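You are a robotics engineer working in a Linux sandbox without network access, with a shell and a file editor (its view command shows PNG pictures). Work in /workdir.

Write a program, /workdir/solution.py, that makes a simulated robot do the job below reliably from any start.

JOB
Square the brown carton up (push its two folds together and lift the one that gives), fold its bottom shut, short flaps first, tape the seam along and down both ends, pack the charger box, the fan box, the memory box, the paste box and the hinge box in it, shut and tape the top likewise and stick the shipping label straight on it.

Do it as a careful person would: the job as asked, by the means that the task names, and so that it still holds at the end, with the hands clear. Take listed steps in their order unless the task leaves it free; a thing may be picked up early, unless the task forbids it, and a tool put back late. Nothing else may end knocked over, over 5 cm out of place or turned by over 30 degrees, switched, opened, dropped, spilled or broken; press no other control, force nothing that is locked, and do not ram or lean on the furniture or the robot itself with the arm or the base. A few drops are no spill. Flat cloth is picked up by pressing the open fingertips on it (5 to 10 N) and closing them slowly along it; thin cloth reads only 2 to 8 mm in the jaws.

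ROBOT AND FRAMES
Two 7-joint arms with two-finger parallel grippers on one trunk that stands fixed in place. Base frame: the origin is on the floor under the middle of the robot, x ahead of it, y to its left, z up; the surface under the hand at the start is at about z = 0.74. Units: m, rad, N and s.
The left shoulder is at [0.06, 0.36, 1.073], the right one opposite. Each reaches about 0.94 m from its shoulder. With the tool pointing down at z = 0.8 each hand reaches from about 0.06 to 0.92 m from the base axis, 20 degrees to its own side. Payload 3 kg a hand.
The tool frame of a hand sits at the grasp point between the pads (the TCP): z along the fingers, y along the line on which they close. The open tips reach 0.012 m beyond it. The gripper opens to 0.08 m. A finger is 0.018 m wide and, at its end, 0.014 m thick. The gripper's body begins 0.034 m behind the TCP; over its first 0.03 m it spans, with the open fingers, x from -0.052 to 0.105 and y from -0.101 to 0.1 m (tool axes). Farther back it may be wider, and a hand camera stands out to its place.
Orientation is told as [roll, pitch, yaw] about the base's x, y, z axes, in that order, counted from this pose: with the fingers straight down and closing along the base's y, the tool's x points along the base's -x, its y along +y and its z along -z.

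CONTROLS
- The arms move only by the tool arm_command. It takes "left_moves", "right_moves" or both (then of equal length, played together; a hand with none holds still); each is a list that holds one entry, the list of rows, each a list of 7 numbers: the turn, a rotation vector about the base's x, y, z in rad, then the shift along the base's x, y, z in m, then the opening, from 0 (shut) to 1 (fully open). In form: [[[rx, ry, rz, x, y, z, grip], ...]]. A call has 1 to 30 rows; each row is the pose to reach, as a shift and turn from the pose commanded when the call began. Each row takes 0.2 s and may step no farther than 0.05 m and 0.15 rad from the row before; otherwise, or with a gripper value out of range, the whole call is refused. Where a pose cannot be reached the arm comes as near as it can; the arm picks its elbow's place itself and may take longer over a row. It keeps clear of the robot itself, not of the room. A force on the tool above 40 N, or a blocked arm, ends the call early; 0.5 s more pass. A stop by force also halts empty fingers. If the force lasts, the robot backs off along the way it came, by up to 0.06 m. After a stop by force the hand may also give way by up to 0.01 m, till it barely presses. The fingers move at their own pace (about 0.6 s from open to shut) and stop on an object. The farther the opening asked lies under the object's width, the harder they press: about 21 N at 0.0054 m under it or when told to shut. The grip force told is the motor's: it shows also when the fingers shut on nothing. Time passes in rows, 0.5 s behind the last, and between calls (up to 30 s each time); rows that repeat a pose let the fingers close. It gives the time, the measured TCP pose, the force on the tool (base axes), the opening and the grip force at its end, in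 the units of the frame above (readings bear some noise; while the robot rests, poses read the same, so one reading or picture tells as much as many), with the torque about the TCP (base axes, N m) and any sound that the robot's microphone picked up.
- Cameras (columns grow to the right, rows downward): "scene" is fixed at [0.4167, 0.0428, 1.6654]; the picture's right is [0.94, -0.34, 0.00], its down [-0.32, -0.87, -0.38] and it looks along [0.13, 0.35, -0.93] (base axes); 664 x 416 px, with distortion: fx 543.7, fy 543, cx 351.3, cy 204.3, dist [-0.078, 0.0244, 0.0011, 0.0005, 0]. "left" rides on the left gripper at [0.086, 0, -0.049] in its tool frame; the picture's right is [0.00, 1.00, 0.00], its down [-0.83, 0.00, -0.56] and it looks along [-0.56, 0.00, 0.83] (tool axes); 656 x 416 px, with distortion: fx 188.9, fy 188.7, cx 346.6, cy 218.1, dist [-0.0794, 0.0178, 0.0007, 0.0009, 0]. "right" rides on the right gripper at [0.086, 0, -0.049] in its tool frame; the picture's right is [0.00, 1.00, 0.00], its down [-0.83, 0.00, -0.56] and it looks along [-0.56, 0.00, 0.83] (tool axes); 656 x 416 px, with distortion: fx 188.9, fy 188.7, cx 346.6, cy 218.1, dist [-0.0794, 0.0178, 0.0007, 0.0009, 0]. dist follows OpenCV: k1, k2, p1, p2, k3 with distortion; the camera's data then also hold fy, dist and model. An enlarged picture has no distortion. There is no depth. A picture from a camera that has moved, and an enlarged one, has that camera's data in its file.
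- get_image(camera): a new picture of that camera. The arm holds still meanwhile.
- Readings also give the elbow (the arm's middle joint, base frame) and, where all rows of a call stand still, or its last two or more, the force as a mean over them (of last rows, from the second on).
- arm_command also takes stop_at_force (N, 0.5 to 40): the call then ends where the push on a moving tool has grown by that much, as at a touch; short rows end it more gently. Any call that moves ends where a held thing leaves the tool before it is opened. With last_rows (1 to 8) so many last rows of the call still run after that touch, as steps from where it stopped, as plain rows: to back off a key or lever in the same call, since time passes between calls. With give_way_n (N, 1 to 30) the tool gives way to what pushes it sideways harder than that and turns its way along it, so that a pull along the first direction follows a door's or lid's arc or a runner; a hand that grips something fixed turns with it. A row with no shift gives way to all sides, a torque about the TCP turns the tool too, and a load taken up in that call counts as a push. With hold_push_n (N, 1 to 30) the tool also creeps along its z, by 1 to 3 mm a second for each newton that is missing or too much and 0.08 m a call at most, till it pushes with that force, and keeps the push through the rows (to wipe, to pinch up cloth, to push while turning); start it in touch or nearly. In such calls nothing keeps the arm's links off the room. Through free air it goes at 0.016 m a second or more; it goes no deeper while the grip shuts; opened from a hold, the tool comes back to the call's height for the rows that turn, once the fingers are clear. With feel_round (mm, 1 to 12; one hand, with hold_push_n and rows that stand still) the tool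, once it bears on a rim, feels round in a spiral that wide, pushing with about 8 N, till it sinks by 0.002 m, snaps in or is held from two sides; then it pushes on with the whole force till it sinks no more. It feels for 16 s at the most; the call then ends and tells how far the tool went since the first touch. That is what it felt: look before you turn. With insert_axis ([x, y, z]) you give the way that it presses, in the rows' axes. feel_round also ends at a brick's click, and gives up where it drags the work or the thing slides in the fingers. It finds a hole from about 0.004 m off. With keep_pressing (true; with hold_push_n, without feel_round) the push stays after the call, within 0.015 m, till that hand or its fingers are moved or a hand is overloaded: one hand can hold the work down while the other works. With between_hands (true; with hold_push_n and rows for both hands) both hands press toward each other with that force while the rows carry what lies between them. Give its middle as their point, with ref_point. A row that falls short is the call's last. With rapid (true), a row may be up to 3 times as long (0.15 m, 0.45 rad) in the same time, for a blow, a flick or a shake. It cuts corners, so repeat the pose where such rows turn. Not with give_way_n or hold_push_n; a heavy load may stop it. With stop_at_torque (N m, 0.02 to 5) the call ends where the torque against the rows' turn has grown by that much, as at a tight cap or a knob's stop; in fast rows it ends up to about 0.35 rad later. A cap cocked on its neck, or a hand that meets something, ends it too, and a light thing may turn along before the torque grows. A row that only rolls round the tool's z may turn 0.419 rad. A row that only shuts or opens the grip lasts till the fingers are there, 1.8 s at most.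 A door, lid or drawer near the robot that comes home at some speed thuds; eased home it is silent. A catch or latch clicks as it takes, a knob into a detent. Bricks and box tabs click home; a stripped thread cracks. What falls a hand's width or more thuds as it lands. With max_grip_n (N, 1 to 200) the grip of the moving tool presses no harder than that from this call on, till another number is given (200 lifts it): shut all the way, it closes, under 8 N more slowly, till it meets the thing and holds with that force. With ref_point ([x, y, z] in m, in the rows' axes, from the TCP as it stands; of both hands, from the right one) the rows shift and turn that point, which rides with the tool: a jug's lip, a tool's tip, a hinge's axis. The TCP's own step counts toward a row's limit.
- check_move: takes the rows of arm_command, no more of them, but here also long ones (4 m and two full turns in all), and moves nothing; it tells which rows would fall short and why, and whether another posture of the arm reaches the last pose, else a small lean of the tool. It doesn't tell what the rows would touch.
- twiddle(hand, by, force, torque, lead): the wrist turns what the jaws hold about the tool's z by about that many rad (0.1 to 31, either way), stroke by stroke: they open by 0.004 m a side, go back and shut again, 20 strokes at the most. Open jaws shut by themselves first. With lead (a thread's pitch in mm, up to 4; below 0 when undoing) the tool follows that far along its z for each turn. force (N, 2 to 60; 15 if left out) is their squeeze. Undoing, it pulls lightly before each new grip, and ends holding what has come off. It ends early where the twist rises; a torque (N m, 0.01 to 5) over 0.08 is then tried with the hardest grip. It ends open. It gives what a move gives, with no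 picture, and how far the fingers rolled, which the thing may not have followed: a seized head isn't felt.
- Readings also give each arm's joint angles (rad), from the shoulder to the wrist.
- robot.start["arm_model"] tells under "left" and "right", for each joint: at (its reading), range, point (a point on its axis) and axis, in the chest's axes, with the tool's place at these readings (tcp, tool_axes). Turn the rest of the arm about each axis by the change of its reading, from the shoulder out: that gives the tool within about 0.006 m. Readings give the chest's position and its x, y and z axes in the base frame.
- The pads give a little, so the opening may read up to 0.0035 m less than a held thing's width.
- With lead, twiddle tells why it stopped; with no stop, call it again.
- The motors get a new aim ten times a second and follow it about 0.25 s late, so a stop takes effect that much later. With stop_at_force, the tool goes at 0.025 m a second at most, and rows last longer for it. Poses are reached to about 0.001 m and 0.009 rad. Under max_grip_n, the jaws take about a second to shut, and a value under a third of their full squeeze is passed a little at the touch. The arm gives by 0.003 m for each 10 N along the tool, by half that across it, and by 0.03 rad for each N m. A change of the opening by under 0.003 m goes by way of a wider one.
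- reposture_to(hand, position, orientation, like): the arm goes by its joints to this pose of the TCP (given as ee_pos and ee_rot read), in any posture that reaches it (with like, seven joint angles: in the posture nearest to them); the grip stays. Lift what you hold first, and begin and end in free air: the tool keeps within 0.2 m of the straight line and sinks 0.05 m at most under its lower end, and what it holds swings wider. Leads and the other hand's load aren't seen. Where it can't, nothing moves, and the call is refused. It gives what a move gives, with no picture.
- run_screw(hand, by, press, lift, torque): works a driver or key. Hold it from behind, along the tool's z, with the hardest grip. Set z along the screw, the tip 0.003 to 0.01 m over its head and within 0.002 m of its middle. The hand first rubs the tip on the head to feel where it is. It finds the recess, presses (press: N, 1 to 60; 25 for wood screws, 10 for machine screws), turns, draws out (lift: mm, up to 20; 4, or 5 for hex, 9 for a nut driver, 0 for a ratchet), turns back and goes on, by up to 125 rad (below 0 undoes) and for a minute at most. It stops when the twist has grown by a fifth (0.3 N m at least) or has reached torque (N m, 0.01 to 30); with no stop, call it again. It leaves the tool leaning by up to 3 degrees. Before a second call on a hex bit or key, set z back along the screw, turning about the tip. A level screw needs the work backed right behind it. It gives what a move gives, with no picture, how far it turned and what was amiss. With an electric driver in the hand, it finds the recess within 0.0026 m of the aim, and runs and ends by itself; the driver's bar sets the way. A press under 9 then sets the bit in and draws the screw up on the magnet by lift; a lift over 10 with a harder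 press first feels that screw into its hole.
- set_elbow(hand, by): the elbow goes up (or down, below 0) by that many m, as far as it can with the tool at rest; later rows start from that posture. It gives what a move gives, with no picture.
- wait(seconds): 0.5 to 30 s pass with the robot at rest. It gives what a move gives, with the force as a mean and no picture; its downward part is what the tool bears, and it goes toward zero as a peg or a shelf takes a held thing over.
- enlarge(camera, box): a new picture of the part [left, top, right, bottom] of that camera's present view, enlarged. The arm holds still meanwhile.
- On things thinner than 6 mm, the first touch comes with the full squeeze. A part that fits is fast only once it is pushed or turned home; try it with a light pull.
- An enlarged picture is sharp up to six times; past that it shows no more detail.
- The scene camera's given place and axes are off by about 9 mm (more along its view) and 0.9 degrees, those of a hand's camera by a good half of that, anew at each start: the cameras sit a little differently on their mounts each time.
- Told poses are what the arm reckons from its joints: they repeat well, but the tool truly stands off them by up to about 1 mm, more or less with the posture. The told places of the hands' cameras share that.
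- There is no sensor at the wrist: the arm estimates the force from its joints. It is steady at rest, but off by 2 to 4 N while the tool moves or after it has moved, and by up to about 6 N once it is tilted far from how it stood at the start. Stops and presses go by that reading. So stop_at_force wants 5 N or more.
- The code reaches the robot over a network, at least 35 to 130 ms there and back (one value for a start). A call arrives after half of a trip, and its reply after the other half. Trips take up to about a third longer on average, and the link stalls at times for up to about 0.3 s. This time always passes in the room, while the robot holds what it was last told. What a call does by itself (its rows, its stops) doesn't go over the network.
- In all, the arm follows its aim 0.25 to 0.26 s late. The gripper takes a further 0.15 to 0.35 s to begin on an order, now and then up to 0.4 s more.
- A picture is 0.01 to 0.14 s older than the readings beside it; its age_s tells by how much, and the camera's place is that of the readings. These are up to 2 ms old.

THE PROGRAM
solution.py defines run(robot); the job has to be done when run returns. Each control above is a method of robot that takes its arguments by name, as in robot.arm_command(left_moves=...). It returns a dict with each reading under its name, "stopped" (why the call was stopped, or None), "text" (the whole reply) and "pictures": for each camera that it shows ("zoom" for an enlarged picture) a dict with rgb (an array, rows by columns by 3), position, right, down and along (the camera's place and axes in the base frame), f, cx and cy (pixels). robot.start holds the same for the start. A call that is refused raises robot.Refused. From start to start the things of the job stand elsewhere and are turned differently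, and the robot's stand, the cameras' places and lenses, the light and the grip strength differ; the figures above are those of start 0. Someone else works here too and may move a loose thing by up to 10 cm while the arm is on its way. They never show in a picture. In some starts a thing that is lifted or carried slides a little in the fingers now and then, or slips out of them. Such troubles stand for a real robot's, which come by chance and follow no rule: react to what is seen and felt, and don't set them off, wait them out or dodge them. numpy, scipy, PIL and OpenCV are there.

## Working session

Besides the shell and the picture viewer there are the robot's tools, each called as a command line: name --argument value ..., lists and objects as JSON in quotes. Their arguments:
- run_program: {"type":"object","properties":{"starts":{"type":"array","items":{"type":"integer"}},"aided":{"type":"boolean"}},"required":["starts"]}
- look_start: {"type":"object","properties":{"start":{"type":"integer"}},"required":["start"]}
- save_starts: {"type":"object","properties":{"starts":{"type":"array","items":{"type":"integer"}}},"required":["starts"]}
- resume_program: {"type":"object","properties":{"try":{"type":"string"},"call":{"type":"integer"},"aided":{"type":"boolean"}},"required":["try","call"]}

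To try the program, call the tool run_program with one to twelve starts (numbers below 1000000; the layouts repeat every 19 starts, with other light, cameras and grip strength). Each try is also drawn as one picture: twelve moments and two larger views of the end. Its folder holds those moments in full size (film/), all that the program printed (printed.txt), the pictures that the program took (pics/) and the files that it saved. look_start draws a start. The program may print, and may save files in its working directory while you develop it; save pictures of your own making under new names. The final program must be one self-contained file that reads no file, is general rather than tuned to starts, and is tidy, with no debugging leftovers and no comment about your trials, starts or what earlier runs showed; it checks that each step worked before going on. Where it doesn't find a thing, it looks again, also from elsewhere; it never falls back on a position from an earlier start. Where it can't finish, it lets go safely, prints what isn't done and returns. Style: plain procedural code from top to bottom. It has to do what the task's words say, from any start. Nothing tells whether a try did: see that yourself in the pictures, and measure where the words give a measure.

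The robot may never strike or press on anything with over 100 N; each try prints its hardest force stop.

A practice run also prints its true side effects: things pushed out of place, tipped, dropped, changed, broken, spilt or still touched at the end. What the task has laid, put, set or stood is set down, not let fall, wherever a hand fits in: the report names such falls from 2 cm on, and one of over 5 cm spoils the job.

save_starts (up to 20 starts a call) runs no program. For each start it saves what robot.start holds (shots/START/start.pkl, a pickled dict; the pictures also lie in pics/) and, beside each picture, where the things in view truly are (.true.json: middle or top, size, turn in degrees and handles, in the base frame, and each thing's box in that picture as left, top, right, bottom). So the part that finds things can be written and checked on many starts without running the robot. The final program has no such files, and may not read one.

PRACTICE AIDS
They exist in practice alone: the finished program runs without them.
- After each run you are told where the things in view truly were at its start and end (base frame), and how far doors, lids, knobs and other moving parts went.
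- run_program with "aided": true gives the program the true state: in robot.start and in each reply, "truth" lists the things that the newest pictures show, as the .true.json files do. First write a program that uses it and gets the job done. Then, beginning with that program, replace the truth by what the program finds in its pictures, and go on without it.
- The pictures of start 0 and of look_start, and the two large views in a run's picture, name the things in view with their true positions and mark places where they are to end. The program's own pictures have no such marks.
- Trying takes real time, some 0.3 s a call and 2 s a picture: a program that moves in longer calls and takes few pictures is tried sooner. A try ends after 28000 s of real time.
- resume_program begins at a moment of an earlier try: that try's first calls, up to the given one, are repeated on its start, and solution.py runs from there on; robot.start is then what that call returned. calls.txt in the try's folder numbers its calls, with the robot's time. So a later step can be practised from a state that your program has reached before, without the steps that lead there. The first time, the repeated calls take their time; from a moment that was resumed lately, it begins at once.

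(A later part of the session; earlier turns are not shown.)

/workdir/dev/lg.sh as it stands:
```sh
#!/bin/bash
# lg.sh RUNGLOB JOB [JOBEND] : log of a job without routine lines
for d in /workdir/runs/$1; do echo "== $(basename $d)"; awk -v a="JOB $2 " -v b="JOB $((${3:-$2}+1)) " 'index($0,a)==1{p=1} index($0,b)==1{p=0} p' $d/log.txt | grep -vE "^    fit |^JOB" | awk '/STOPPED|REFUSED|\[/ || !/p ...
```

```bash
cd /workdir && cat dev/sol/10_base.py dev/sol/20_arm.py dev/sol/30_motion.py
```

```text
"""Sets up a flat carton, tapes its bottom, packs five boxes, tapes its top and labels it.

Lengths are in metres and angles in degrees, joint angles excepted. A pose of a hand is
(position, axes, opening). A place of a thing is (x, y, yaw, ...) on the table.
"""
import itertools

import cv2
import numpy as np
from scipy.optimize import least_squares
from scipy.spatial.transform import Rotation

X, Y, Z = np.eye(3)
SIDE = {"left": 1, "right": -1}
DOWN = np.diag([-1.0, 1.0, -1.0])       # tool axes with the fingers down, closing along y
TABLE = 0.74
TABLE_SIZE = (0.7, 0.8)
TIP = 0.0122                            # from the TCP to the fingertips
ROWS = 30                               # in one call
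TRIES = 3

# The carton: its inside, its hinges from the middle, their heights with each end up, and the flaps' length.
INNER = (0.22, 0.15)
HALF = {"short": 0.112, "long": 0.0768}
HINGE = {"bottom": {"short": 0.1635, "long": 0.167}, "top": {"short": 0.088, "long": 0.0927}}
FLAP = 0.076
CARD = 0.0035
FLAT = (0.243, 0.372)
FOLD_GRIP = -0.026                      # where the folds are held, from their middle
CLASP_HEIGHT = 0.109                    # where the walls are held to turn the carton over
FLAPS = {"short": slice(4, 6), "long": slice(6, 8)}     # in the carton's place, and among its parts
SPREAD = {"short": -90, "long": -82}    # how far the top flaps are bent outward; half of it stays
AJAR = 53                               # where long flaps rest after they were held shut
LABEL = (0.114, 0.076)
LABEL_GRIP = 0.021                      # from where the label bends to the fingertips that hold it
LABEL_SPOT = np.array([0, 0.036, 0.0947])
LEAFLET = (0.42, 0.3)
FEEDER = (0.108, 0.12, 0.075)
BOXES = {"memory": (0.08, 0.042, 0.018), "paste": (0.07, 0.026, 0.024), "charger": (0.09, 0.048, 0.03),
         "fan": (0.055, 0.055, 0.022), "hinge": (0.075, 0.034, 0.024)}
# The tape gun lying on its side, from its middle, with x toward its nose.
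GUN_ROLLER = np.array([0.1415, -0.0505, 0.0])
GUN_WIDTH = 0.058
GUN_HANDLE = 0.022
ROLLER = 0.0115
DABS = (0.043, 0.017)                   # how far down the end walls the tape is pressed on

ROBOT = {}      # the robot's link and its newest readings
ARMS = {}       # per hand: the model of the arm
AIM = {}        # per hand: the pose last commanded
CAMERAS = {}    # per hand: the colour of the table and the error of the mount
PLACES = {}     # per thing: where it was last seen
LIFTED = {}     # per thing that was lifted and not set down again: where it lay
TAPED = set()   # the stretches of tape that were heard to run


class Trouble(Exception):
    """A step that did not work."""


def require(condition, trouble):
    if not condition:
        raise Trouble(trouble)


# ---------------------------------------------------------------- geometry

def vec(*values):
    return np.array(values, float)


def sin(angle):
    return np.sin(np.radians(angle))


def cos(angle):
    return np.cos(np.radians(angle))


def turn(axis, angle):
    return cv2.Rodrigues(axis * np.radians(angle))[0]


def wrap(angle, period=360):
    return (angle + period / 2) % period - period / 2


def axes(along, camera_side):
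    """Tool axes with the fingers along one direction and the camera toward another."""
    y = np.cross(along, camera_side)
    y = y / np.linalg.norm(y)
    return np.column_stack([np.cross(y, along), y, along])


def at(place, points):
    """Points given in the frame of a place on the table, in the base frame."""
    return np.asarray(points, float) @ turn(Z, place[2]).T + (place[0], place[1], TABLE)


def moved(place, shift):
    """The place shifted along its own axes."""
    return vec(*at(place, shift)[:2], *place[2:])


def distance(first, second):
    return np.hypot(first[0] - second[0], first[1] - second[1])


def spot(ahead, left, yaw=0):
    """A place, told from the middle of the table's near edge."""
    return PLACES["table"] + (ahead - TABLE_SIZE[0] / 2, left, yaw)


def block(middle, size, tilt=0):
    """The corners of a block, tilted about y; corners 4, 2 and 1 adjoin corner 0 along x, y and z."""
    corners = np.array(list(itertools.product((-0.5, 0.5), repeat=3))) * size
    return corners @ turn(Y, tilt).T + middle


def clearance(points, radii, blocks):
    """The least gap between a set of balls (last axis but one) and the blocks."""
    least = np.full(points.shape[:-2], 1.0)
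    for corners in blocks:
        edges = corners[[4, 2, 1]] - corners[0]
        size = np.linalg.norm(edges, axis=1)
        beyond = np.abs((points - corners.mean(0)) @ (edges.T / size)) - size / 2
        gaps = np.linalg.norm(np.maximum(beyond, 0), axis=-1) + np.minimum(beyond.max(-1), 0) - radii
        least = np.minimum(least, gaps.min(-1))
    return least


# ---------------------------------------------------------------- the things' shapes, as convex parts

def carton_parts(end, skew, *flaps):
    """Walls and upper flaps of the carton with that end up; a flap's angle is 0 upright and 90 shut."""
    parts = []
    for (kind, azimuth), angle in zip((("short", 0), ("short", 180), ("long", 90), ("long", 270)), flaps):
        width = INNER[kind == "short"]
        hinge = vec(HALF[kind], 0, HINGE[end][kind])
        wall = block(hinge * (1, 1, 0.5), (0.001, width, hinge[2]))
        flap = block(hinge + FLAP / 2 * vec(-sin(angle), 0, cos(angle)), (0.001, width - 0.006, FLAP - 0.002), -angle)
        parts += [part @ turn(Z, azimuth).T for part in (wall, flap)]
    return [part + np.outer(part[:, 1], X) * sin(skew) for part in parts[::2] + parts[1::2]]


def gun_parts(roll):
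    """The gun's tape and handle, and two blocks round the rest; rolled by 180, its plate hides part of the handle."""
    angles, length = np.arange(0, 360, 20), 0.106 if roll else 0.128
    tape = np.vstack([np.c_[0.038 + 0.054 * cos(angles), 0.01 + 0.054 * sin(angles), 0 * angles + z]
                      for z in (-0.025, 0.025)])
    handle = block((length / 2 - 0.151, -0.017, 0), (length, GUN_HANDLE, 0.03))
    bulk = [block((0.036, 0.009, 0), (0.1, 0.1, GUN_WIDTH)), block((0.12, -0.04, 0), (0.07, 0.05, GUN_WIDTH))]
    return [part @ turn(X, roll).T + GUN_WIDTH / 2 * Z for part in (tape, handle, *bulk)]


def leaflet_part(height):
    """The leaflet from its foot up to a height along its leaning sheet."""
    return block(height / 2 * vec(sin(25), 0, cos(25)), (0.002, LEAFLET[0], height), 25)


def shape(name, place):
    """The convex parts that make the outline of a thing at a place."""
    if name in HINGE:
        parts = carton_parts(name, *place[3:])
    elif name in BOXES:
        parts = [block((0, 0, place[5] / 2), place[3:])]
    elif name == "gun":
        parts = gun_parts(place[3])[:2]
    elif name == "flat":
        parts = [block((0, 0, 0.005), (*FLAT, 0.008))]
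    elif name == "label":
        parts = [block((0, 0, place[3]), (*LABEL, 0.0004))]
    elif name == "feeder":
        parts = [block((0.031, 0, FEEDER[2] / 2), FEEDER)]
    else:
        parts = [leaflet_part(0.05)]
    return [at(place, part) for part in parts]


# ---------------------------------------------------------------- the arms' model

def model_arm(hand, start):
    """Joint axes of an arm, and balls that cover its links: (link, middle, radius)."""
    arm = {key: np.array(value, float) for key, value in start["arm_model"][hand].items()}
    arm["range"][3, 0] = 0.62   # the arm is at full stretch well before the elbow's stop
    point, tcp = arm["point"] + start["chest position"], arm["tcp"] + start["chest position"]
    axis = arm["axis"] / np.linalg.norm(arm["axis"], axis=1, keepdims=True)
    nearest = []
    for i in range(6):
        along = np.linalg.lstsq(np.c_[axis[i], -axis[i + 1]], point[i + 1] - point[i], rcond=None)[0]
        nearest.append((point[i] + along[0] * axis[i], point[i + 1] + along[1] * axis[i + 1]))
    shoulder, (elbow, forearm), wrist, flange = nearest[0][0], nearest[3], nearest[4][0], nearest[5][1]
    neck = wrist + 0.52 * (forearm - wrist)
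    inward = -SIDE[hand] * axis[5]
    x, y, z = arm["tool_axes"]
    rods = [(0, shoulder - 0.3 * Z, shoulder, 0.08, 4), (3, shoulder, elbow, 0.06, 4),
            (3, elbow - 0.055 * axis[3], elbow + 0.055 * axis[3], 0.058, 3), (4, forearm, neck, 0.056, 4),
            (5, neck + 0.06 * inward, wrist + 0.09 * inward, 0.033, 5), (5, wrist, wrist + 0.08 * inward, 0.055, 3),
            (6, wrist, flange, 0.046, 3), (6, flange - 0.04 * z, flange + 0.075 * z, 0.045, 4),
            (7, tcp - 0.06 * z - 0.078 * y, tcp - 0.06 * z + 0.078 * y, 0.026, 9),
            (7, tcp - 0.085 * z - 0.075 * y, tcp - 0.085 * z + 0.075 * y, 0.028, 7),
            (7, tcp - 0.058 * z + 0.09 * x, tcp - 0.1 * z + 0.04 * x, 0.021, 3),
            (7, tcp - 0.046 * z - 0.04 * x, tcp - 0.066 * z - 0.04 * x, 0.016, 2)]
    balls = [(link, a + k * (b - a), radius) for link, a, b, radius, n in rods for k in np.linspace(0, 1, n)]
    arm["link"], arm["middle"], arm["radius"] = (np.array(column) for column in zip(*balls))
    ARMS[hand] = dict(arm, point=point, axis=axis, tcp=tcp, shoulder=shoulder)


def link_frames(hand, joints):
    """Turn and shift of each link, for many sets of joint angles at once."""
    arm = ARMS[hand]
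    turns, shifts = [np.tile(np.eye(3), (len(joints), 1, 1))], [np.zeros((len(joints), 3))]
    for axis, point, angle in zip(arm["axis"], arm["point"], (joints - arm["at"]).T[:, :, None, None]):
        cross = np.cross(np.eye(3), axis)
        turns.append(turns[-1] @ (np.eye(3) + np.sin(angle) * cross + (1 - np.cos(angle)) * (cross @ cross)))
        shifts.append(shifts[-1] + (turns[-2] - turns[-1]) @ point)
    return np.stack(turns, 1), np.stack(shifts, 1)


def arm_balls(hand, joints):
    arm = ARMS[hand]
    turns, shifts = link_frames(hand, joints)
    return np.einsum("nbij,bj->nbi", turns[:, arm["link"]], arm["middle"]) + shifts[:, arm["link"]]


def finger_balls(opening):
    """Balls that cover the fingers, in the tool's frame, and their radii."""
    rows = [(x, side * (0.04 * opening + out), z, radius) for side in (1, -1) for x in (-0.003, 0.003)
            for out, z, radius in ((0.007, 0.005, 0.008), (0.009, -0.008, 0.01), (0.015, -0.025, 0.012))]
    return np.array(rows)[:, :3], np.array(rows)[:, 3]


def solve_joints(hand, joints, position, tool, rounds):
    """Moves each set of joint angles toward its pose by the least change; also tells how far off it ends."""
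    arm = ARMS[hand]
    for done in range(rounds + 1):
        turns, shifts = link_frames(hand, joints)
        tcp = turns[:, 7] @ arm["tcp"] + shifts[:, 7]
        twist = Rotation.from_matrix(tool @ arm["tool_axes"] @ turns[:, 7].transpose(0, 2, 1)).as_rotvec()
        error = np.hstack([position - tcp, 0.3 * twist])
        if done == rounds:
            return joints, np.linalg.norm(error, axis=1)
        axis = np.einsum("nkij,kj->nki", turns[:, :7], arm["axis"])
        point = np.einsum("nkij,kj->nki", turns[:, :7], arm["point"]) + shifts[:, :7]
        effect = np.concatenate([np.cross(axis, tcp[:, None] - point), 0.3 * axis], axis=2)
        step = (effect @ np.linalg.solve(effect.transpose(0, 2, 1) @ effect + 1e-4 * np.eye(6), error[..., None]))[..., 0]
        step /= np.maximum(1, np.abs(step).max(1, keepdims=True) / 0.3)
        joints = np.clip(joints + step, *arm["range"].T)


def joints_now(hand):
    return np.array([ROBOT[hand + "_joint angles"]], float)


def pose_now(hand):
    return vec(*ROBOT[hand + "_ee_pos"]), Rotation.from_euler("xyz", ROBOT[hand + "_ee_rot"]).as_matrix() @ DOWN


# ---------------------------------------------------------------- moving

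def call(control, **arguments):
    reply = getattr(ROBOT["link"], control)(**arguments)
    ROBOT.update(reply, sounds=ROBOT["sounds"] + str(reply.get("heard", "")))
    return reply


def heard(sound):
    """How often a sound was heard since this was last asked."""
    count, ROBOT["sounds"] = ROBOT["sounds"].count(sound), ""
    return count


def holds(hand, width):
    return AIM[hand][2] == 0 and abs(ROBOT[hand + "_opening"] - width) < 0.005


def both(pose_of, *arguments, speed=0.2, **named):
    """A step for both hands; pose_of takes the side first, 1 for the left hand."""
    return {"speed": speed, **{hand: pose_of(side, *arguments, **named) for hand, side in SIDE.items()}}


def shifted(pose, shift, opening=None):
    return pose[0] + shift, pose[1], pose[2] if opening is None else opening


def placed(place, *steps):
    """Steps given in the frame of a place, in the base frame."""
    return [{**step, **{hand: (at(place, step[hand][0]), turn(Z, place[2]) @ step[hand][1], step[hand][2])
                        for hand in SIDE if hand in step}} for step in steps]


def fingertip(point, normal, tool, opening, finger=0):
    """The pose in which one fingertip (1 or -1 along the tool's y) or both (0) rest on a point of a face."""
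    corners = np.array([(x, side * (0.04 * opening + y), TIP) for side in ((finger,) if finger else (1, -1))
                        for x in (-0.009, 0.009) for y in (0, 0.014)]) @ tool.T
    middle = corners.mean(0)
    return point - middle - normal * ((corners - middle) @ normal).min(), tool, opening


def push(hand, direction):
    """The force with which a hand pushes in a direction."""
    return -np.dot(ROBOT[hand + "_force"], direction)


def rows_of(steps, start):
    """Per hand, the poses along straight lines through the steps, a row apart."""
    last = dict(start)
    rows = {hand: [] for hand in SIDE if any(hand in step for step in steps)}
    for step in steps:
        goal = {hand: step.get(hand, last[hand]) for hand in rows}
        ways = {hand: (goal[hand][0] - last[hand][0],
                       Rotation.from_matrix(goal[hand][1] @ last[hand][1].T).as_rotvec(degrees=True)) for hand in rows}
        count = int(max(max(np.linalg.norm(shift) / (0.2 * step.get("speed", 0.2)), np.linalg.norm(twist) / 8.3)
                        for shift, twist in ways.values()) - 1e-6) + 1
        for hand, (shift, twist) in ways.items():
            rows[hand] += [(last[hand][0] + k * shift, turn(twist, k) @ last[hand][1], goal[hand][2])
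                           for k in np.arange(1, count + 1) / count]
        last.update(goal)
    return rows


def follow(*steps, **options):
    """Moves through the steps; with stop_at_force, tells whether it touched."""
    rows = rows_of(steps, AIM)
    for first in range(0, max(map(len, rows.values())), ROWS):
        part = {hand: poses[first:first + ROWS] for hand, poses in rows.items()}
        moves = {hand + "_moves": [[np.r_[Rotation.from_matrix(tool @ AIM[hand][1].T).as_rotvec(),
                                          position - AIM[hand][0], opening].tolist()
                                    for position, tool, opening in poses]] for hand, poses in part.items()}
        reply = call("arm_command", **moves, **options)
        hitch = reply["stopped"] or " ".join(f"{key} {reply[key]}" for key in reply if "out of reach" in key)
        for hand, poses in part.items():
            AIM[hand] = (*pose_now(hand), poses[-1][2]) if hitch else poses[-1]
        if hitch and not (options and reply["stopped"]):
            raise Trouble(hitch)
        if hitch:
            return True
    return False


def set_grip(opening, *hands):
    follow(*[{hand: shifted(AIM[hand], 0, opening) for hand in hands}] * 2)


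def obstacles(*but):
    """Blocks for the table, the wall on its left, the apparatus on its right and the things on it."""
    table = PLACES["table"]
    blocks = [at(table, block((0, -0.4, -0.05), (TABLE_SIZE[0], 2, 0.1))),
              at(table, block((0, TABLE_SIZE[1] / 2 + 0.495, 0), (4, 1, 4))),
              at(table, block((0.15, -TABLE_SIZE[1] / 2 - 0.34, 0), (0.4, 0.6, 0.26)))] * ("table" not in but)
    for name, place in PLACES.items():
        if name in (*but, "table", "packing"):
            continue
        if name == "leaflet":
            blocks.append(at(place, leaflet_part(LEAFLET[1])))
        elif name == "gun":
            blocks += [at(place, part) for part in gun_parts(place[3])[1:]]
        else:
            blocks += shape(name, place)
    return blocks


def hand_room(poses, blocks):
    """For each pose of a hand, the least gap to the blocks of its body, and that of its fingers."""
    arm = ARMS["left"]
    own = arm["link"] == 7
    body = (arm["middle"][own] - arm["tcp"]) @ arm["tool_axes"].T
    fingers = np.array([position + finger_balls(opening)[0] @ tool.T for position, tool, opening in poses])
    return (clearance(np.array([position + body @ tool.T for position, tool, _ in poses]), arm["radius"][own], blocks),
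            clearance(fingers, finger_balls(0)[1], blocks))


def room_around(place, size):
    """The gap between the carton, covering that size at a place, and the other things."""
    shares = np.linspace(-0.5, 0.5, 15)
    points = at(place, [(x * size[0], y * size[1], 0.014) for x in shares for y in shares])
    return clearance(points, 0, obstacles("table", "flat", *HINGE))


def lack(value, wanted):
    """A cost that is 0 from the wanted value up, 1 at nothing and grows fast below that."""
    return np.maximum(1 - value / wanted, 0) ** 2


def ball_gap(first, first_radii, second, second_radii):
    squares = np.sum(first ** 2, -1)[..., None] + np.sum(second ** 2, -1)[..., None, :] - 2 * first @ second.swapaxes(-1, -2)
    return (np.sqrt(np.maximum(squares, 0)) - first_radii[:, None] - second_radii).min((-2, -1))


def postures(hand, paths, blocks):
    """Tries each path (equally many poses) from many postures of the arm.

    Gives the costs (path, posture) and the joint angles (path, posture, pose).
    """
    arm, now = ARMS[hand], joints_now(hand)
    seeds = np.array([(swing, 0.2 + 0.6 * abs(swing), -swing, 2.2, roll, 0.8, 0)
                      for swing in (0, -0.5, 0.5, -1.2, 1.2) for roll in (0, -1.7, 1.7)] + [now[0]])
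    positions = np.repeat([[pose[0] for pose in path] for path in paths], len(seeds), axis=0)
    tools = np.repeat([[pose[1] for pose in path] for path in paths], len(seeds), axis=0)
    joints = np.tile(seeds, (len(paths), 1))
    wrists = positions[:, 0] - 0.2 * tools[:, 0, :, 2] - arm["shoulder"]
    joints[:, 0] -= SIDE[hand] * np.arctan2(wrists[:, 1], wrists[:, 0])
    joints[len(seeds) - 1::len(seeds)] = now
    rest = arm["tool_axes"] @ link_frames(hand, joints)[0][:, 7].transpose(0, 2, 1) @ tools[:, 0]
    roll = np.arctan2(rest[:, 1, 0] - rest[:, 0, 1], rest[:, 0, 0] + rest[:, 1, 1])
    middle = arm["range"][6].mean()
    joints[:, 6] = middle + wrap(joints[:, 6] + roll * (arm["axis"][6] @ arm["tool_axes"][2]) - middle, 2 * np.pi)

    track, worst = [], 0
    outer, own = arm["link"] >= 5, (arm["link"] > 0) & (arm["link"] < 7)
    columns = [np.concatenate([each[key][each["link"] == 0] for each in ARMS.values()]) for key in ("middle", "radius")]
    for i in range(positions.shape[1]):
        joints, miss = solve_joints(hand, joints, positions[:, i], tools[:, i], 5 if i else 25)
        balls = arm_balls(hand, joints)
        margin = np.minimum(joints - arm["range"][:, 0], arm["range"][:, 1] - joints).min(1)
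        cost = (4000 * np.maximum(miss - 0.001, 0) + 5 * lack(margin, 0.2) + 3 * (1.4 - balls[:, 9, 2])
                + 8 * lack(clearance(balls[:, own], arm["radius"][own], blocks), 0.025)
                + 8 * lack(ball_gap(balls[:, outer], arm["radius"][outer], *columns), 0.06))
        worst = np.maximum(worst, cost)
        track.append(joints)
    costs = worst + 0.1 * np.linalg.norm(track[0] - now, axis=1) + np.mean(np.square(track), axis=0)[:, 2]
    return costs.reshape(len(paths), -1), np.stack(track, 1).reshape(len(paths), len(seeds), -1, 7)


def travel(hand, pose, joints, stages):
    """Takes an arm to a pose in the posture nearest to the joint angles; in more stages it keeps straighter."""
    start, first = AIM[hand][0], joints_now(hand)
    for share in np.arange(1, stages + 1) / stages:
        position, like = start + share * (pose[0] - start), first + share * (joints - first)
        tool = pose[1] if share == 1 else link_frames(hand, like)[0][0, 7] @ ARMS[hand]["tool_axes"].T
        reply = call("reposture_to", hand=hand, position=position.tolist(), like=like[0].tolist(),
                     orientation=Rotation.from_matrix(tool @ DOWN).as_euler("xyz").tolist())
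        AIM[hand] = (*(pose_now(hand) if reply["stopped"] else (position, tool)), AIM[hand][2])
        require(not reply["stopped"], reply["stopped"])


def best_pair(options):
    """From each arm's costs and tracks of joint angles, the two tracks that go best together, and their cost."""
    costs, tracks, balls = {}, {}, {}
    for hand, (cost, track) in options.items():
        best = np.argsort(cost)[:6]
        costs[hand], tracks[hand] = cost[best], track[best]
        balls[hand] = arm_balls(hand, track[best].reshape(-1, 7)).reshape(len(best), track.shape[1], -1, 3)
    gaps = ball_gap(balls["left"][:, None], ARMS["left"]["radius"], balls["right"], ARMS["right"]["radius"])
    total = costs["left"][:, None] + costs["right"] + 6 * lack(gaps - 0.015, 0.05).max(2)
    left, right = np.unravel_index(total.argmin(), total.shape)
    return {"left": tracks["left"][left], "right": tracks["right"][right]}, total.min()


def prepare(*steps, but=()):
    """Brings the hands to the first step, in the postures that suit all the steps best."""
    rows = rows_of([dict(step, speed=0.2) for step in steps], {**AIM, **steps[0]})
    options = {hand: (np.zeros(1), joints_now(hand)[None]) for hand in SIDE}
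    for hand, poses in rows.items():
        (cost,), (track,) = postures(hand, [poses[:-1:2] + poses[-1:]], obstacles(*but))
        way = joints_now(hand) + np.linspace(0.15, 0.85, 6)[:, None, None] * (track[:, 0] - joints_now(hand))
        room = clearance(arm_balls(hand, way.reshape(-1, 7)), ARMS[hand]["radius"], obstacles()).reshape(6, -1).min(0)
        options[hand] = cost + 4 * lack(room, 0.025), track
    tracks, _ = best_pair(options)

    # The hand that gives room goes first.
    waiting = sorted(rows, key=lambda hand: SIDE[hand] * (AIM[hand][0][1] - steps[0][hand][0][1]))
    for stages, hand in itertools.product((1, 1, 3, 3), waiting):
        if hand in waiting and np.abs(tracks[hand][0] - joints_now(hand)).max() > 0.15:
            try:
                travel(hand, steps[0][hand], tracks[hand][0], stages)
            except ROBOT["link"].Refused:
                continue
        waiting = [other for other in waiting if other != hand]
    require(not waiting, "an arm finds no way to its next pose")
    follow(dict(steps[0], speed=0.2))


def effort(trials, *but):
    """For each list of steps of both hands, a cost that grows as the arms get cramped or near to things."""
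    blocks, options, costs = obstacles(*but), {}, 0
    rows = [rows_of([dict(step, speed=9) for step in steps], steps[0]) for steps in trials]
    count = max(len(row["left"]) for row in rows)
    for hand in SIDE:
        paths = [row[hand] + row[hand][-1:] * (count - len(row[hand])) for row in rows]
        options[hand] = postures(hand, paths, blocks)
        costs = costs + vec(*[8 * lack(hand_room(path, blocks)[0].min(), 0.018) for path in paths])
    return costs + [best_pair({hand: (cost[i], track[i]) for hand, (cost, track) in options.items()})[1]
                    for i in range(len(trials))]


def look_pose(side, x, y, height=0.34, yaw=0, lean=0):
    """A hand above the table, turned outward by yaw and leaning back by lean."""
    return vec(x, y, TABLE + height), turn(Z, -side * yaw) @ turn(Y, lean) @ DOWN, 1.0


def park(hand):
    prepare({hand: look_pose(1, 0.5, 0.38, 0.68, 90) if hand == "left" else look_pose(-1, 0.42, -0.32, 0.45, 90)})
```

```bash
cd /workdir && cat dev/sol/70_label.py dev/sol/90_run.py dev/sol/60_pack.py
```

```text
# ---------------------------------------------------------------- the label

def label_pose(point, pitch, swing, side, opening):
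    """Jaws that lie in a plane pitched down along x, turned in it by swing, with their foremost corner at a point."""
    plane = turn(Y, pitch)
    reach = 0.009 * abs(sin(swing)) + TIP * cos(swing)
    return point - reach * plane[:, 0], plane @ turn(Z, swing) @ axes(X, side * Y), opening


def peel_path(pitch, swing, side):
    """Poses that take the label's overhanging end between the jaws, bend it up and lift it off the feeder."""
    bend = vec(-LABEL[0] / 6, 0, FEEDER[2])
    pinch = bend + 0.001 * Z - LABEL_GRIP * turn(Y, pitch)[:, 0]
    points = [(bend + (-0.044, 0, 0.13), 0.4), (bend + (-0.044, 0, 0.06), 0.4), (bend + (-0.044, 0, 0.004), 0.4),
              (bend - 0.019 * X, 0.4), (pinch, 0.4), (pinch, 0), (pinch + 0.18 * Z, 0)]
    return [placed(PLACES["label"], {"left": label_pose(point, pitch, swing, side, opening)})[0]["left"]
            for point, opening in points]


def lay_path(swing, side):
    """Poses that set the label's free end on the carton, roll it down and slide the jaws off it."""
    end = LABEL_SPOT + (LABEL[0] / 2, 0, 0.0005)
    keys = ((0.1, 53, 40, 0, 0), (0.02, 53, 40, 0, 0), (0, 53, 40, 0, 0), (0, 40, 42, 0, 0), (0, 30, 50, 0, 0),
            (0, 20, 58, 0, 0), (0, 10, 65, 0, 0), (0, 3, 70, 0, 0), (0, 3, 70, 0.12, 0), (0, 3, 70, 0.12, 0),
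            (0, 3, 70, 0.12, 0.03), (0.08, 3, 70, 0.12, 0.04))
    return [placed(PLACES["top"], {"left": label_pose(
        end + height * Z - LABEL[0] * 2 / 3 * turn(Y, slope)[:, 0] - (LABEL_GRIP + back) * turn(Y, pitch)[:, 0],
        pitch, swing, side, opening)})[0]["left"] for height, slope, pitch, opening, back in keys]


def plan_label():
    """The hand and the turn of it that suit both taking and laying the label best."""
    blocks = obstacles("label")
    turns = list(itertools.product(range(-60, 61, 20), (-1, 1)))
    plans = []
    for hand in SIDE:
        lay = postures(hand, [lay_path(*choice)[:8:2] for choice in turns], blocks)[0].min(1)
        for pitch in (30, 40, 50):
            paths = [peel_path(pitch, *choice) for choice in turns]
            peel = postures(hand, [path[::2] for path in paths], blocks)[0].min(1)
            for (swing, side), path, cost in zip(turns, paths, lay + peel):
                cost += 8 * lack(hand_room(path, blocks)[0].min(), 0.015) + 0.01 * abs(swing) + 0.1 * abs(pitch - 40)
                cost += 8 * lack(hand_room(lay_path(swing, side), blocks)[0].min(), 0.01)
                plans.append((cost, hand, pitch, swing, side))
    require(min(plans)[0] < 25, "no hand reaches the label")
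    return min(plans)[1:]


def take_label():
    """Peels the label off the feeder; gives the hand and how it is turned."""
    for _ in range(TRIES):
        hand, pitch, swing, side = plan_label()
        place = PLACES["label"]
        path = [{hand: pose, "speed": 0.08} for pose in peel_path(pitch, swing, side)]
        park(*[other for other in SIDE if other != hand])
        prepare(*path, but=["label"])
        follow(*path[:5])
        set_grip(0, hand)
        follow(dict(path[-1], speed=0.04))
        if shows([take_view(hand)], "label", shape("label", place)) < 0.6:
            return hand, swing, side
        set_grip(0.4, hand)
        find("label")
    raise Trouble("the label does not come off the feeder")


def stick_label():
    views = find("top")
    if not locate("label", views + look(*LOOKS[1])):
        find("label")
    PLACES["feeder"] = PLACES["label"]
    hand, swing, side = take_label()
    path = [{hand: pose, "speed": 0.03} for pose in lay_path(swing, side)]
    prepare(*path, but=["label"])
    follow(*path)

    carton = PLACES["top"]
    PLACES["label"] = vec(*moved(carton, LABEL_SPOT)[:3], LABEL_SPOT[2])
    presses = placed(carton, *[{hand: fingertip(LABEL_SPOT + (x, 0, height), Z, DOWN, 0.3), "speed": speed}
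                               for x in (0.038, 0, -0.038) for height, speed in ((0.01, 0.1), (-0.003, 0.01), (0.012, 0.05))])
    above = {hand: shifted(presses[0][hand], 0.1 * Z)}
    prepare(above, *presses, but=["label"])
    follow(*presses, above)
    find("label")
    require(abs(wrap(PLACES["label"][2] - carton[2], 180)) < 5, "the label is not straight")


# ---------------------------------------------------------------- the job

def let_go():
    """Lowers what a hand still holds till it touches, opens the hands and lifts them clear."""
    call("wait", seconds=1)
    for hand in SIDE:
        try:
            AIM[hand] = (*pose_now(hand), AIM[hand][2])
            if AIM[hand][2] == 0 and ROBOT[hand + "_opening"] > 0.01:
                follow({hand: shifted(AIM[hand], (TABLE + 0.02 - AIM[hand][0][2]) * Z), "speed": 0.025}, stop_at_force=8)
            set_grip(min(ROBOT[hand + "_opening"] / 0.08 + 0.2, 1), hand)
            follow({hand: shifted(AIM[hand], np.clip(TABLE + 0.36 - AIM[hand][0][2], 0, 0.2) * Z), "speed": 0.1})
        except (Trouble, ROBOT["link"].Refused) as trouble:
            print(f"The {hand} hand could not get clear: {trouble}")


def succeeds(title, job, *arguments):
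    """Does a job, anew after each trouble; tells whether it worked."""
    for _ in range(2 * TRIES):
        try:
            job(*arguments)
            return True
        except (Trouble, ROBOT["link"].Refused) as trouble:
            print(f"Trouble in {title}: {trouble}.")
            let_go()
    return False


def run(robot):
    for state in (ROBOT, CAMERAS, PLACES, LIFTED, TAPED):
        state.clear()
    ROBOT.update(robot.start, link=robot, sounds="")
    for hand in SIDE:
        model_arm(hand, robot.start)
        AIM[hand] = (*pose_now(hand), 1.0)

    packing = [(f"packing the {name} box", pack, name) for name in PACKING]
    jobs = [("finding the things", survey), ("squaring the carton up", square_up),
            ("folding the bottom", fold_shut, "bottom"), ("taping the bottom", tape_shut, "bottom"),
            ("turning the carton over", open_for_packing), *packing,
            ("folding the top", fold_shut, "top"), ("taping the top", tape_shut, "top"),
            ("sticking the label on", stick_label)]
    for done, job in enumerate(jobs):
        if not succeeds(*job):
            print(f"Not done: {', '.join(title for title, *_ in jobs[done:])}.")
            return
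    print("The carton is packed, taped and labelled.")


# ---------------------------------------------------------------- packing

# Per box: its place along the carton, the height of what it lies on, and the hand's roll.
# Two go to the ends first; the others make a pile in the middle, which leaves the short flaps room.
PACKING = {"memory": (0.045, 0.007, 24), "paste": (-0.036, 0.006, -24), "charger": (0.008, 0.0055, 7),
           "fan": (0.005, 0.0335, 0), "hinge": (0.006, 0.0555, 0)}


def box_path(place, grip, *heights):
    """Poses at heights over the grip on a box, with the hand turned from the box's length by yaw, tilt and roll."""
    yaw, tilt, roll = grip
    askew = abs(wrap(yaw, 180 if place[3] > place[4] else 90))
    opening = (place[4] / cos(askew) + 0.018 * sin(askew) + 0.012) / 0.08
    tool = turn(Z, place[2] + yaw) @ turn(X, roll) @ turn(Y, tilt) @ DOWN
    return [(at(place, (0, 0, place[5] + 0.002 + height)), tool, opening) for height in heights]


def packing_turn(name, grip):
    """The tilt and roll of the hand in the carton; on top of the pile it may stay nearer to how it gripped."""
    _, floor, roll = PACKING[name]
    if floor < 0.02:
        return 20, roll
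    return np.clip(grip[1], 5, 22), np.clip(grip[2], -8, 8)


def plan_pick(name):
    """The hand and the turn of it that reach a box with the most room."""
    place, blocks = PLACES[name], obstacles(name)
    period = 180 if place[3] > place[4] else 90
    grips = [grip for grip in itertools.product(range(0, 360, 15), (-16, -4, 8, 20, 32, 44), (0, -10, 10, -20, 20))
             if abs(wrap(grip[0], period)) <= 45 and box_path(place, grip, 0)[0][2] <= 1
             and abs(grip[1] - packing_turn(name, grip)[0]) < 26 and abs(grip[2] - PACKING[name][2]) < 26]
    costs = []
    for yaw, tilt, roll in grips:
        body, fingers = hand_room(box_path(place, (yaw, tilt, roll), *np.arange(0, 0.23, 0.02)), blocks)
        costs.append(8 * lack(body.min(), 0.015) + 6 * lack(fingers.min(), 0.005)
                     + 0.02 * abs(wrap(yaw, period)) + 0.03 * abs(tilt - 8) + 0.1 * abs(roll))
    best = (40, "", ())
    for few in np.array_split(np.argsort(costs), len(grips) // 24 + 1):
        if costs[few[0]] + 4 < best[0]:
            for hand in SIDE:
                reach = postures(hand, [box_path(place, grips[i], 0.22, 0.14, 0.07, 0) for i in few], blocks)[0].min(1)
                best = min(best, *[(costs[i] + cost, hand, grips[i]) for i, cost in zip(few, reach)])
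    require(best[1], f"no hand reaches the {name} box")
    return best[1:]


def pick(name, hand, grip):
    """Lifts a box and gives its corners in the tool's frame; one that stands on a narrow side is tipped over instead."""
    def over(place, *heights, speed=0.2):
        return [{hand: pose, "speed": speed} for pose in box_path(place, grip, *heights)]

    place = PLACES[name]
    park(*[other for other in SIDE if other != hand])
    prepare(*over(place, 0.22, 0), but=[name])
    follow(*over(place, 0.06))
    seen, quality = fit([take_view(hand)], {name: place})[name]
    require(quality >= SEEN and distance(place, seen) < 0.008 and abs(seen[2] - place[2]) < 8, f"the {name} box has moved")
    follow(*over(seen, 0.02))
    require(not follow(*over(seen, 0, speed=0.025), stop_at_force=10), f"the fingers meet something at the {name} box")
    if place[5] > BOXES[name][2] + 0.003:
        aside = max((moved(seen, side * (place[5] + 0.015) * Y) for side in (1, -1)),
                    key=lambda goal: clearance(shape(name, goal)[0], 0, obstacles(name, "table")))
        follow(*over(aside, 0, 0.12, speed=0.06))
        return None
    set_grip(0, hand)
    require(holds(hand, place[4]), f"the jaws do not close on the {name} box")
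    LIFTED[name], (position, tool, _) = seen, AIM[hand]
    follow({hand: shifted(AIM[hand], 0.02 * Z), "speed": 0.06}, {hand: shifted(AIM[hand], 0.22 * Z)})
    aligned = seen + (0, 0, wrap(grip[0], 180 if place[3] > place[4] else 90), 0, 0, 0)
    return (shape(name, aligned)[0] - position) @ tool


def packing_step(hand, along, height, tilt, roll, opening, speed=0.2):
    pose = vec(-0.00025 * tilt, along, height), turn(X, roll) @ turn(Y, tilt) @ DOWN, opening
    return placed(PLACES["top"][:3] - (0, 0, 90), {hand: pose, "speed": speed})[0]


def put_in(name, hand, grip, corners):
    """Sets a box down in the carton, by touch, and leaves it."""
    along, floor, _ = PACKING[name]
    tilt, roll = packing_turn(name, grip)
    height = floor + 0.001 - (corners @ (turn(X, roll) @ turn(Y, tilt) @ DOWN).T)[:, 2].min()
    astray = sum(BOXES[other][2] for other in LIFTED if other != name and abs(PACKING[other][0]) < 0.02)
    path = [packing_step(hand, along, now, tilt, roll, 0) for now in (0.25, height + 0.03, height - astray)]
    prepare(*path, but=[name])
    follow(path[1])
    follow(dict(path[2], speed=0.018), stop_at_force=8)
    require(holds(hand, PLACES[name][4]), f"the {name} box slipped out of the fingers")
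    opening = ROBOT[hand + "_opening"] / 0.08 + 0.13
    set_grip(opening, hand)
    del PLACES[name], LIFTED[name]
    if along > 0.02:
        # Shut fingers push the first box on toward the end wall, which gives the pile more room.
        follow(packing_step(hand, along, 0.075, tilt, roll, opening), packing_step(hand, 0.009, 0.075, tilt, 12, 0, 0.04),
               packing_step(hand, 0.009, 0.05, tilt, 12, 0))
        follow(packing_step(hand, 0.009, 0.028, tilt, 12, 0, 0.02), packing_step(hand, 0.03, 0.03, tilt, 22, 0, 0.02),
               stop_at_force=8)
    follow({hand: shifted(AIM[hand], (TABLE + 0.25 - AIM[hand][0][2]) * Z)})


def fell_inside(name, views):
    """Whether a box that slipped from the fingers lies in the carton."""
    inside = at(PLACES["top"], block((0, 0, 0.04), (*INNER, 0.08)))
    if locate(name, views):
        return clearance(at(PLACES[name], [0.04 * Z]), 0, [inside]) < 0
    return shows(views, name, [inside]) > 0.015


def pack(name):
    for _ in range(TRIES):
        if name not in PLACES:
            return
        views = move_carton("top", PLACES["packing"])
        if name in LIFTED and fell_inside(name, views):
            del PLACES[name]
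            return
        if not locate(name, views):
            find(name)
        hand, grip = plan_pick(name)
        corners = pick(name, hand, grip)
        if corners is not None:
            put_in(name, hand, grip, corners)
    require(name not in PLACES, f"the {name} box does not lie flat")
```

```bash
cd /workdir && W=220 N=40 dev/lg.sh '050_start19' 12 | head -50
```

```text
== 050_start19
    locate True top (0.4854,0.1738,17.5,-0.1,77.1,79.4,77.6,77.0) ERR(0,0) -0.5 (old) btf=90 bw=90 ftf=90 ltf=90 lw=90 rtf=90 rw=90 
    locate True label (0.4194,0.5290,15.2) ERR(-2,-1) 0.2  
    plan_label ['left', 40, 0, -1] 
#364 t817 rp park:1<take_label:6 r q(0.1,-0.6,0.0,2.4,0.0,1.4,-1.5) dq0.01
#366 t822 rp take_label:7<stick_label:5 l q(-0.3,-0.6,-0.2,3.0,2.7,0.1,-1.3) dq0.08
#368 t826 mv take_label:8 |l e(-1,0,0) F(0,-2,0) o32.2
#369 t828 mv take_label:9 |l e(0,1,0) F(-1,-2,-2) o0.3
#370 t833 mv take_label:10 |l e(-1,0,0) F(0,-2,-1) o0.3
    shows label 0.09 
  REFUSED reposture_to left stick_label:7 it found no way there; nothing moved
  REFUSED reposture_to left stick_label:7 it found no way there; nothing moved
#372 t836 rp stick_label:7 l q(0.5,-0.8,-0.4,3.0,1.9,-0.2,-2.3) dq0.64
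  REFUSED reposture_to left stick_label:7 it found no way there; nothing moved
  REFUSED reposture_to left stick_label:7 it found no way there; nothing moved
TROUBLE require<prepare an arm finds no way to its next pose
#376 t838 wait let_go:2 |l e(0,1,0) F(-1,-3,-1) o0.3 |r F(-1,1,1) o80.0
#377 t840 mv let_go:8 |l F(-2,-3,-1) o16.3
#378 t842 mv let_go:9 |l e(0,-1,0) F(1,-2,-3) o16.3
#379 t842 mv let_go:8 |r F(-1,1,0) o80.0
#380 t843 mv let_go:9 |r F(-1,1,0) o80.0
    locate True top (0.4850,0.1739,17.7,0.1,78.1,78.1,78.0,76.8) ERR(0,0) -0.3 (old) btf=90 bw=90 ftf=90 ltf=90 lw=90 rtf=90 
    locate False label (0.4194,0.5290,15.2) ERR(-26,96) -78.8  
    locate True label (0.3302,0.4561,89.9) ERR(-185,76) 89.9  
    plan_label ['left', 40, 20, -1] 
#396 t870 rp park:1<take_label:6 r q(0.1,-0.6,0.0,2.4,0.0,1.4,-1.5) dq0.01
#398 t873 rp take_label:7<stick_label:5 l q(0.3,-0.2,0.0,2.7,-0.6,1.4,-2.3) dq0.01
#400 t877 mv take_label:8 |l F(-2,0,5) o31.8
#401 t879 mv take_label:9 |l F(-2,0,5) o0.0 [heard: thud]
#402 t884 mv take_label:10 |l F(-2,-2,6) o0.0
    shows label 0.99 
#404 t886 mv take_label:13 |l F(-2,-2,5) o32.0
    locate True label (0.3301,0.4558,90.2) ERR(56,210) 38.2  
    plan_label ['left', 40, 20, -1] 
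#410 t896 rp park:1<take_label:6 r q(0.1,-0.6,0.0,2.4,0.0,1.4,-1.5) dq0.01
#412 t899 rp take_label:7<stick_label:5 l q(0.3,-0.2,0.0,2.7,-0.6,1.4,-2.3) dq0.01
#414 t903 mv take_label:8 |l F(-2,0,6) o32.2
#415 t905 mv take_label:9 |l F(-1,0,6) o0.0
#416 t910 mv take_label:10 |l F(-3,0,6) o0.0
    shows label 1.00 
#418 t912 mv take_label:13 |l F(-3,1,7) o32.0
```

```bash
cd /workdir && ls; ls runs 2>/dev/null | tail; for r in 050_start20 050_start23 050_start24 050_start25 050_start27; do W=200 N=22 dev/lg.sh $r 12 | head -24; done
```

```text
__pycache__
dev
pics
runs
shots
solution.py
start0
v
048_start11
049_start11
050_start19
050_start20
050_start21
050_start23
050_start24
050_start25
050_start26
050_start27
== 050_start20
    locate True top (0.4951,0.1045,11.4,79.6,80.5,72.3,74.2) ERR(1,1) 0.4 (old) btf=90 bw=90 ftf=90 ltf=90 lw=90 rtf=90 rw=90 
    locate True label (0.5212,0.4393,0.4) ERR(-2,-1) 0.4  
    plan_label ['left', 50, 20, -1] 
#381 t835 rp park:1<take_label:6 r q(0.1,-0.6,0.0,2.4,0.0,1.4,-1.5) dq0.01
#383 t841 rp take_label:7<stick_label:5 l q(1.9,0.9,-1.6,2.8,2.1,0.3,0.2) dq0.02
#385 t846 mv take_label:8 |l e(-1,0,0) F(-2,-1,0) o31.8
#386 t847 mv take_label:9 |l e(1,1,2) F(4,0,6) o0.4
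#387 t852 mv take_label:10 |l F(-1,-1,-1) o0.4
    shows label 0.09 
  REFUSED reposture_to left stick_label:7 it found no way there; nothing moved
  REFUSED reposture_to left stick_label:7 it found no way there; nothing moved
#389 t855 rp stick_label:7 l q(2.2,0.6,-2.1,2.5,0.4,1.0,-0.6) dq0.56
  REFUSED reposture_to left stick_label:7 it found no way there; nothing moved
#390 t857 rp stick_label:7 l q(2.1,0.3,-1.8,2.3,-0.1,1.3,-1.4) dq0.27
  REFUSED reposture_to left stick_label:7 it found no way there; nothing moved
TROUBLE require<prepare an arm finds no way to its next pose
#394 t859 wait let_go:2 |l F(0,-1,-1) o0.4 |r F(0,1,-1) o79.9
#395 t860 mv let_go:8 |l F(0,0,-1) o16.3
#396 t862 mv let_go:9 |l e(0,-1,1) F(1,-1,-1) o16.3
#397 t863 mv let_go:8 |r F(-1,1,-1) o79.9
#398 t863 mv let_go:9 |r F(-1,1,-1) o79.9
    locate True top (0.4951,0.1041,11.4,80.5,80.9,73.1,74.8) ERR(1,1) 0.4 (old) btf=90 bw=90 ftf=90 ltf=90 lw=90 rtf=90 rw=90 
== 050_start23
    locate True top (0.5429,0.0810,11.1,-0.2,77.1,79.7,73.9,74.0) ERR(3,0) -0.9 (old) btf=90 bw=90 ftf=90 ltf=90 lw=90 rtf=90 rw=90 
    locate True label (0.5748,0.4390,-0.1) ERR(2,-1) -0.1  
    plan_label ['left', 40, 0, -1] 
#379 t822 rp park:1<take_label:6 r q(0.1,-0.6,0.0,2.4,0.0,1.4,-1.5) dq0.01
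#381 t827 rp take_label:7<stick_label:5 l q(1.8,0.7,-1.8,2.8,2.3,0.6,-0.3) dq0.04
#383 t831 mv take_label:8 |l F(0,-1,-1) o32.1
#384 t833 mv take_label:9 |l e(-1,0,0) F(-3,0,-1) o0.3
#385 t838 mv take_label:10 |l e(0,-1,0) F(0,-1,0) o0.3
    shows label 0.10 
  REFUSED reposture_to left stick_label:7 it found no way there; nothing moved
  REFUSED reposture_to left stick_label:7 it found no way there; nothing moved
#387 t841 rp stick_label:7 l q(2.0,0.5,-2.0,2.5,0.7,0.9,-0.9) dq0.38
  REFUSED reposture_to left stick_label:7 it found no way there; nothing moved
#388 t843 rp stick_label:7 l q(2.0,0.3,-1.7,2.2,0.1,1.1,-1.6) dq0.26
  REFUSED reposture_to left stick_label:7 it found no way there; nothing moved
TROUBLE require<prepare an arm finds no way to its next pose
#392 t844 wait let_go:2 |l F(-2,-1,0) o0.3 |r F(1,0,1) o79.9
#393 t846 mv let_go:8 |l F(-3,-1,0) o16.5
#394 t847 mv let_go:9 |l F(-2,0,1) o16.5
#395 t848 mv let_go:8 |r F(1,0,0) o79.9
#396 t849 mv let_go:9 |r F(1,0,0) o79.9
    locate True top (0.5421,0.0812,11.2,78.9,79.0,75.4,74.5) ERR(2,0) -0.8 (old) btf=90 bw=90 ftf=90 ltf=90 lw=90 rtf=90 rw=90 
== 050_start24
    locate True top (0.4535,0.1377,17.5,-0.8,78.0,77.8,78.3,80.4) ERR(4,1) 0.5 (old) btf=90 bw=91 ftf=90 ltf=90 lw=89 rtf=90 
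    locate True label (0.4127,0.4567,-2.3) ERR(2,2) -0.3  
    plan_label ['right', 50, 40, 1] 
#468 t924 rp park:1<take_label:6 l q(0.0,-0.2,-0.0,1.3,-0.0,2.0,-1.6) dq0.05
#470 t930 rp take_label:7<stick_label:5 r q(1.1,0.9,0.1,1.2,-1.3,0.3,-2.6) dq0.02
#472 t934 mv take_label:8 |r e(0,0,1) F(-1,-1,0) o31.9
#473 t936 mv take_label:9 |r e(-1,0,0) F(-3,-1,-1) o0.4
#474 t941 mv take_label:10 |r F(0,2,1) o0.4
    shows label 0.08 
  REFUSED reposture_to right stick_label:7 it found no way there; nothing moved
  REFUSED reposture_to right stick_label:7 it found no way there; nothing moved
#476 t944 rp stick_label:7 r q(1.1,0.6,0.1,1.6,-0.0,0.3,-2.1) dq0.16
#477 t946 rp stick_label:7 r q(1.3,0.4,-0.2,1.9,1.3,0.3,-1.3) dq0.14
#478 t951 rp stick_label:7 r q(1.5,0.2,-0.5,2.1,2.4,0.3,-0.3) dq0.05
#480 t958 mv stick_label:8 |r F(-1,1,0) o0.4
#481 t964 mv stick_label:8 |r F(-1,0,0) o8.6
#482 t966 rp stick_label:15 r q(1.0,0.5,-0.1,1.6,0.0,1.0,0.6) dq0.01
#484 t974 mv stick_label:16 |r F(-1,1,1) o23.8
#485 t977 mv stick_label:16 |r F(1,0,1) o23.8
    locate True label (0.4432,0.1738,16.6) ERR(1,2) -0.4  
    END 12 btf=90 bw=91 ftf=90 ltf=90 lw=89 rtf=90
RETURNED job 12
== 050_start25
    locate True top (0.4951,0.0958,11.7,-0.6,77.7,78.8,76.0,75.2) ERR(1,2) -0.3 (old) btf=90 bw=91 ftf=90 ltf=90 lw=89 rtf=90 rw=89 
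    locate True label (0.4482,0.4315,-8.2) ERR(-2,-1) 0.8  
    plan_label ['right', 50, 20, -1] 
#383 t838 rp park:1<take_label:6 l q(0.1,-0.2,-0.1,1.3,-0.0,2.0,-1.6) dq0.11
#385 t841 rp take_label:7<stick_label:5 r q(1.0,1.1,0.5,1.0,-1.3,1.0,0.3) dq0.04
#387 t846 mv take_label:8 |r F(0,0,0) o32.4
#388 t848 mv take_label:9 |r F(0,-1,0) o0.3
#389 t853 mv take_label:10 |r F(1,1,-2) o0.3
    shows label 0.08 
#391 t856 rp stick_label:7 r q(0.4,0.2,0.4,2.1,-2.0,0.2,0.7) dq0.01
#393 t864 mv stick_label:8 |r e(0,0,1) F(1,0,2) o0.3
#394 t869 mv stick_label:8 |r F(1,-1,1) o8.7
#395 t871 rp stick_label:15 r q(0.8,0.5,0.1,1.6,-0.0,1.0,0.6) dq0.01
#397 t879 mv stick_label:16 |r F(2,0,0) o23.7
#398 t882 mv stick_label:16 |r F(1,1,1) o23.7
    locate True label (0.4830,0.1343,13.0) ERR(-1,2) 0.0  
    END 12 btf=90 bw=91 ftf=90 ltf=90 lw=89 rtf=90 rw=89
RETURNED job 12
== 050_start27
    locate True top (0.4929,0.1002,12.0,-0.1,77.4,76.6,71.2,73.4) ERR(4,-1) -0.0 (old) btf=90 bw=90 ftf=90 ltf=90 lw=90 rtf=90 rw=90 
    locate True label (0.5499,0.4432,-12.0) ERR(-1,1) 1.0  
    plan_label ['left', 50, 20, -1] 
#381 t821 rp park:1<take_label:6 r q(0.1,-0.6,0.0,2.4,0.0,1.4,-1.5) dq0.01
#383 t825 rp take_label:7<stick_label:5 l q(0.8,-0.0,-1.0,2.4,0.7,1.1,-0.4) dq1.42 STOPPED stopped (left hand): the force on the tool passed its limit at 40 N  [the left wrist leant on something, up t
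TROUBLE require<travel<prepare<take_label stopped (left hand): the force on the tool passed its limit at 40 N 
#387 t827 wait let_go:2 |l F(-2,1,0) o80.0 |r F(1,-1,-1) o80.0 [the left wrist leant on something, up to 6 N: ]
#388 t828 mv let_go:8 |l F(-2,1,0) o80.0
#389 t828 mv let_go:9 |l e(-1,-1,-115) F(-1,2,-1) o80.0 STOPPED stopped in row 3 (left hand): the force on the tool passed its limit at 40 N  [the left wrist leant on something, up to 13 N: ]
#390 t830 mv let_go:8 |r F(1,-1,0) o80.0
#391 t830 mv let_go:9 |r F(0,-1,0) o80.0
    locate True top (0.4929,0.1002,12.0,-0.1,77.4,76.7,69.6,73.3) ERR(4,-1) 0.0 (old) btf=90 bw=90 ftf=90 ltf=90 lw=90 rtf=90 rw=90 
    locate True label (0.5499,0.4433,-12.0) ERR(-1,1) 1.0  
    plan_label ['left', 50, 20, -1] 
#402 t849 rp park:1<take_label:6 r q(0.1,-0.6,0.0,2.4,0.0,1.4,-1.5) dq0.01
#404 t855 rp take_label:7<stick_label:5 l q(1.8,0.8,-1.7,2.8,2.2,0.4,-0.2) dq0.02
#406 t859 mv take_label:8 |l e(-1,1,1) F(-5,1,5) o32.1
#407 t861 mv take_label:9 |l e(1,-1,2) F(1,0,10) o0.4
#408 t866 mv take_label:10 |l F(-1,2,2) o0.3
    shows label 0.09 
  REFUSED reposture_to left stick_label:7 it found no way there; nothing moved
  REFUSED reposture_to left stick_label:7 it found no way there; nothing moved
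```

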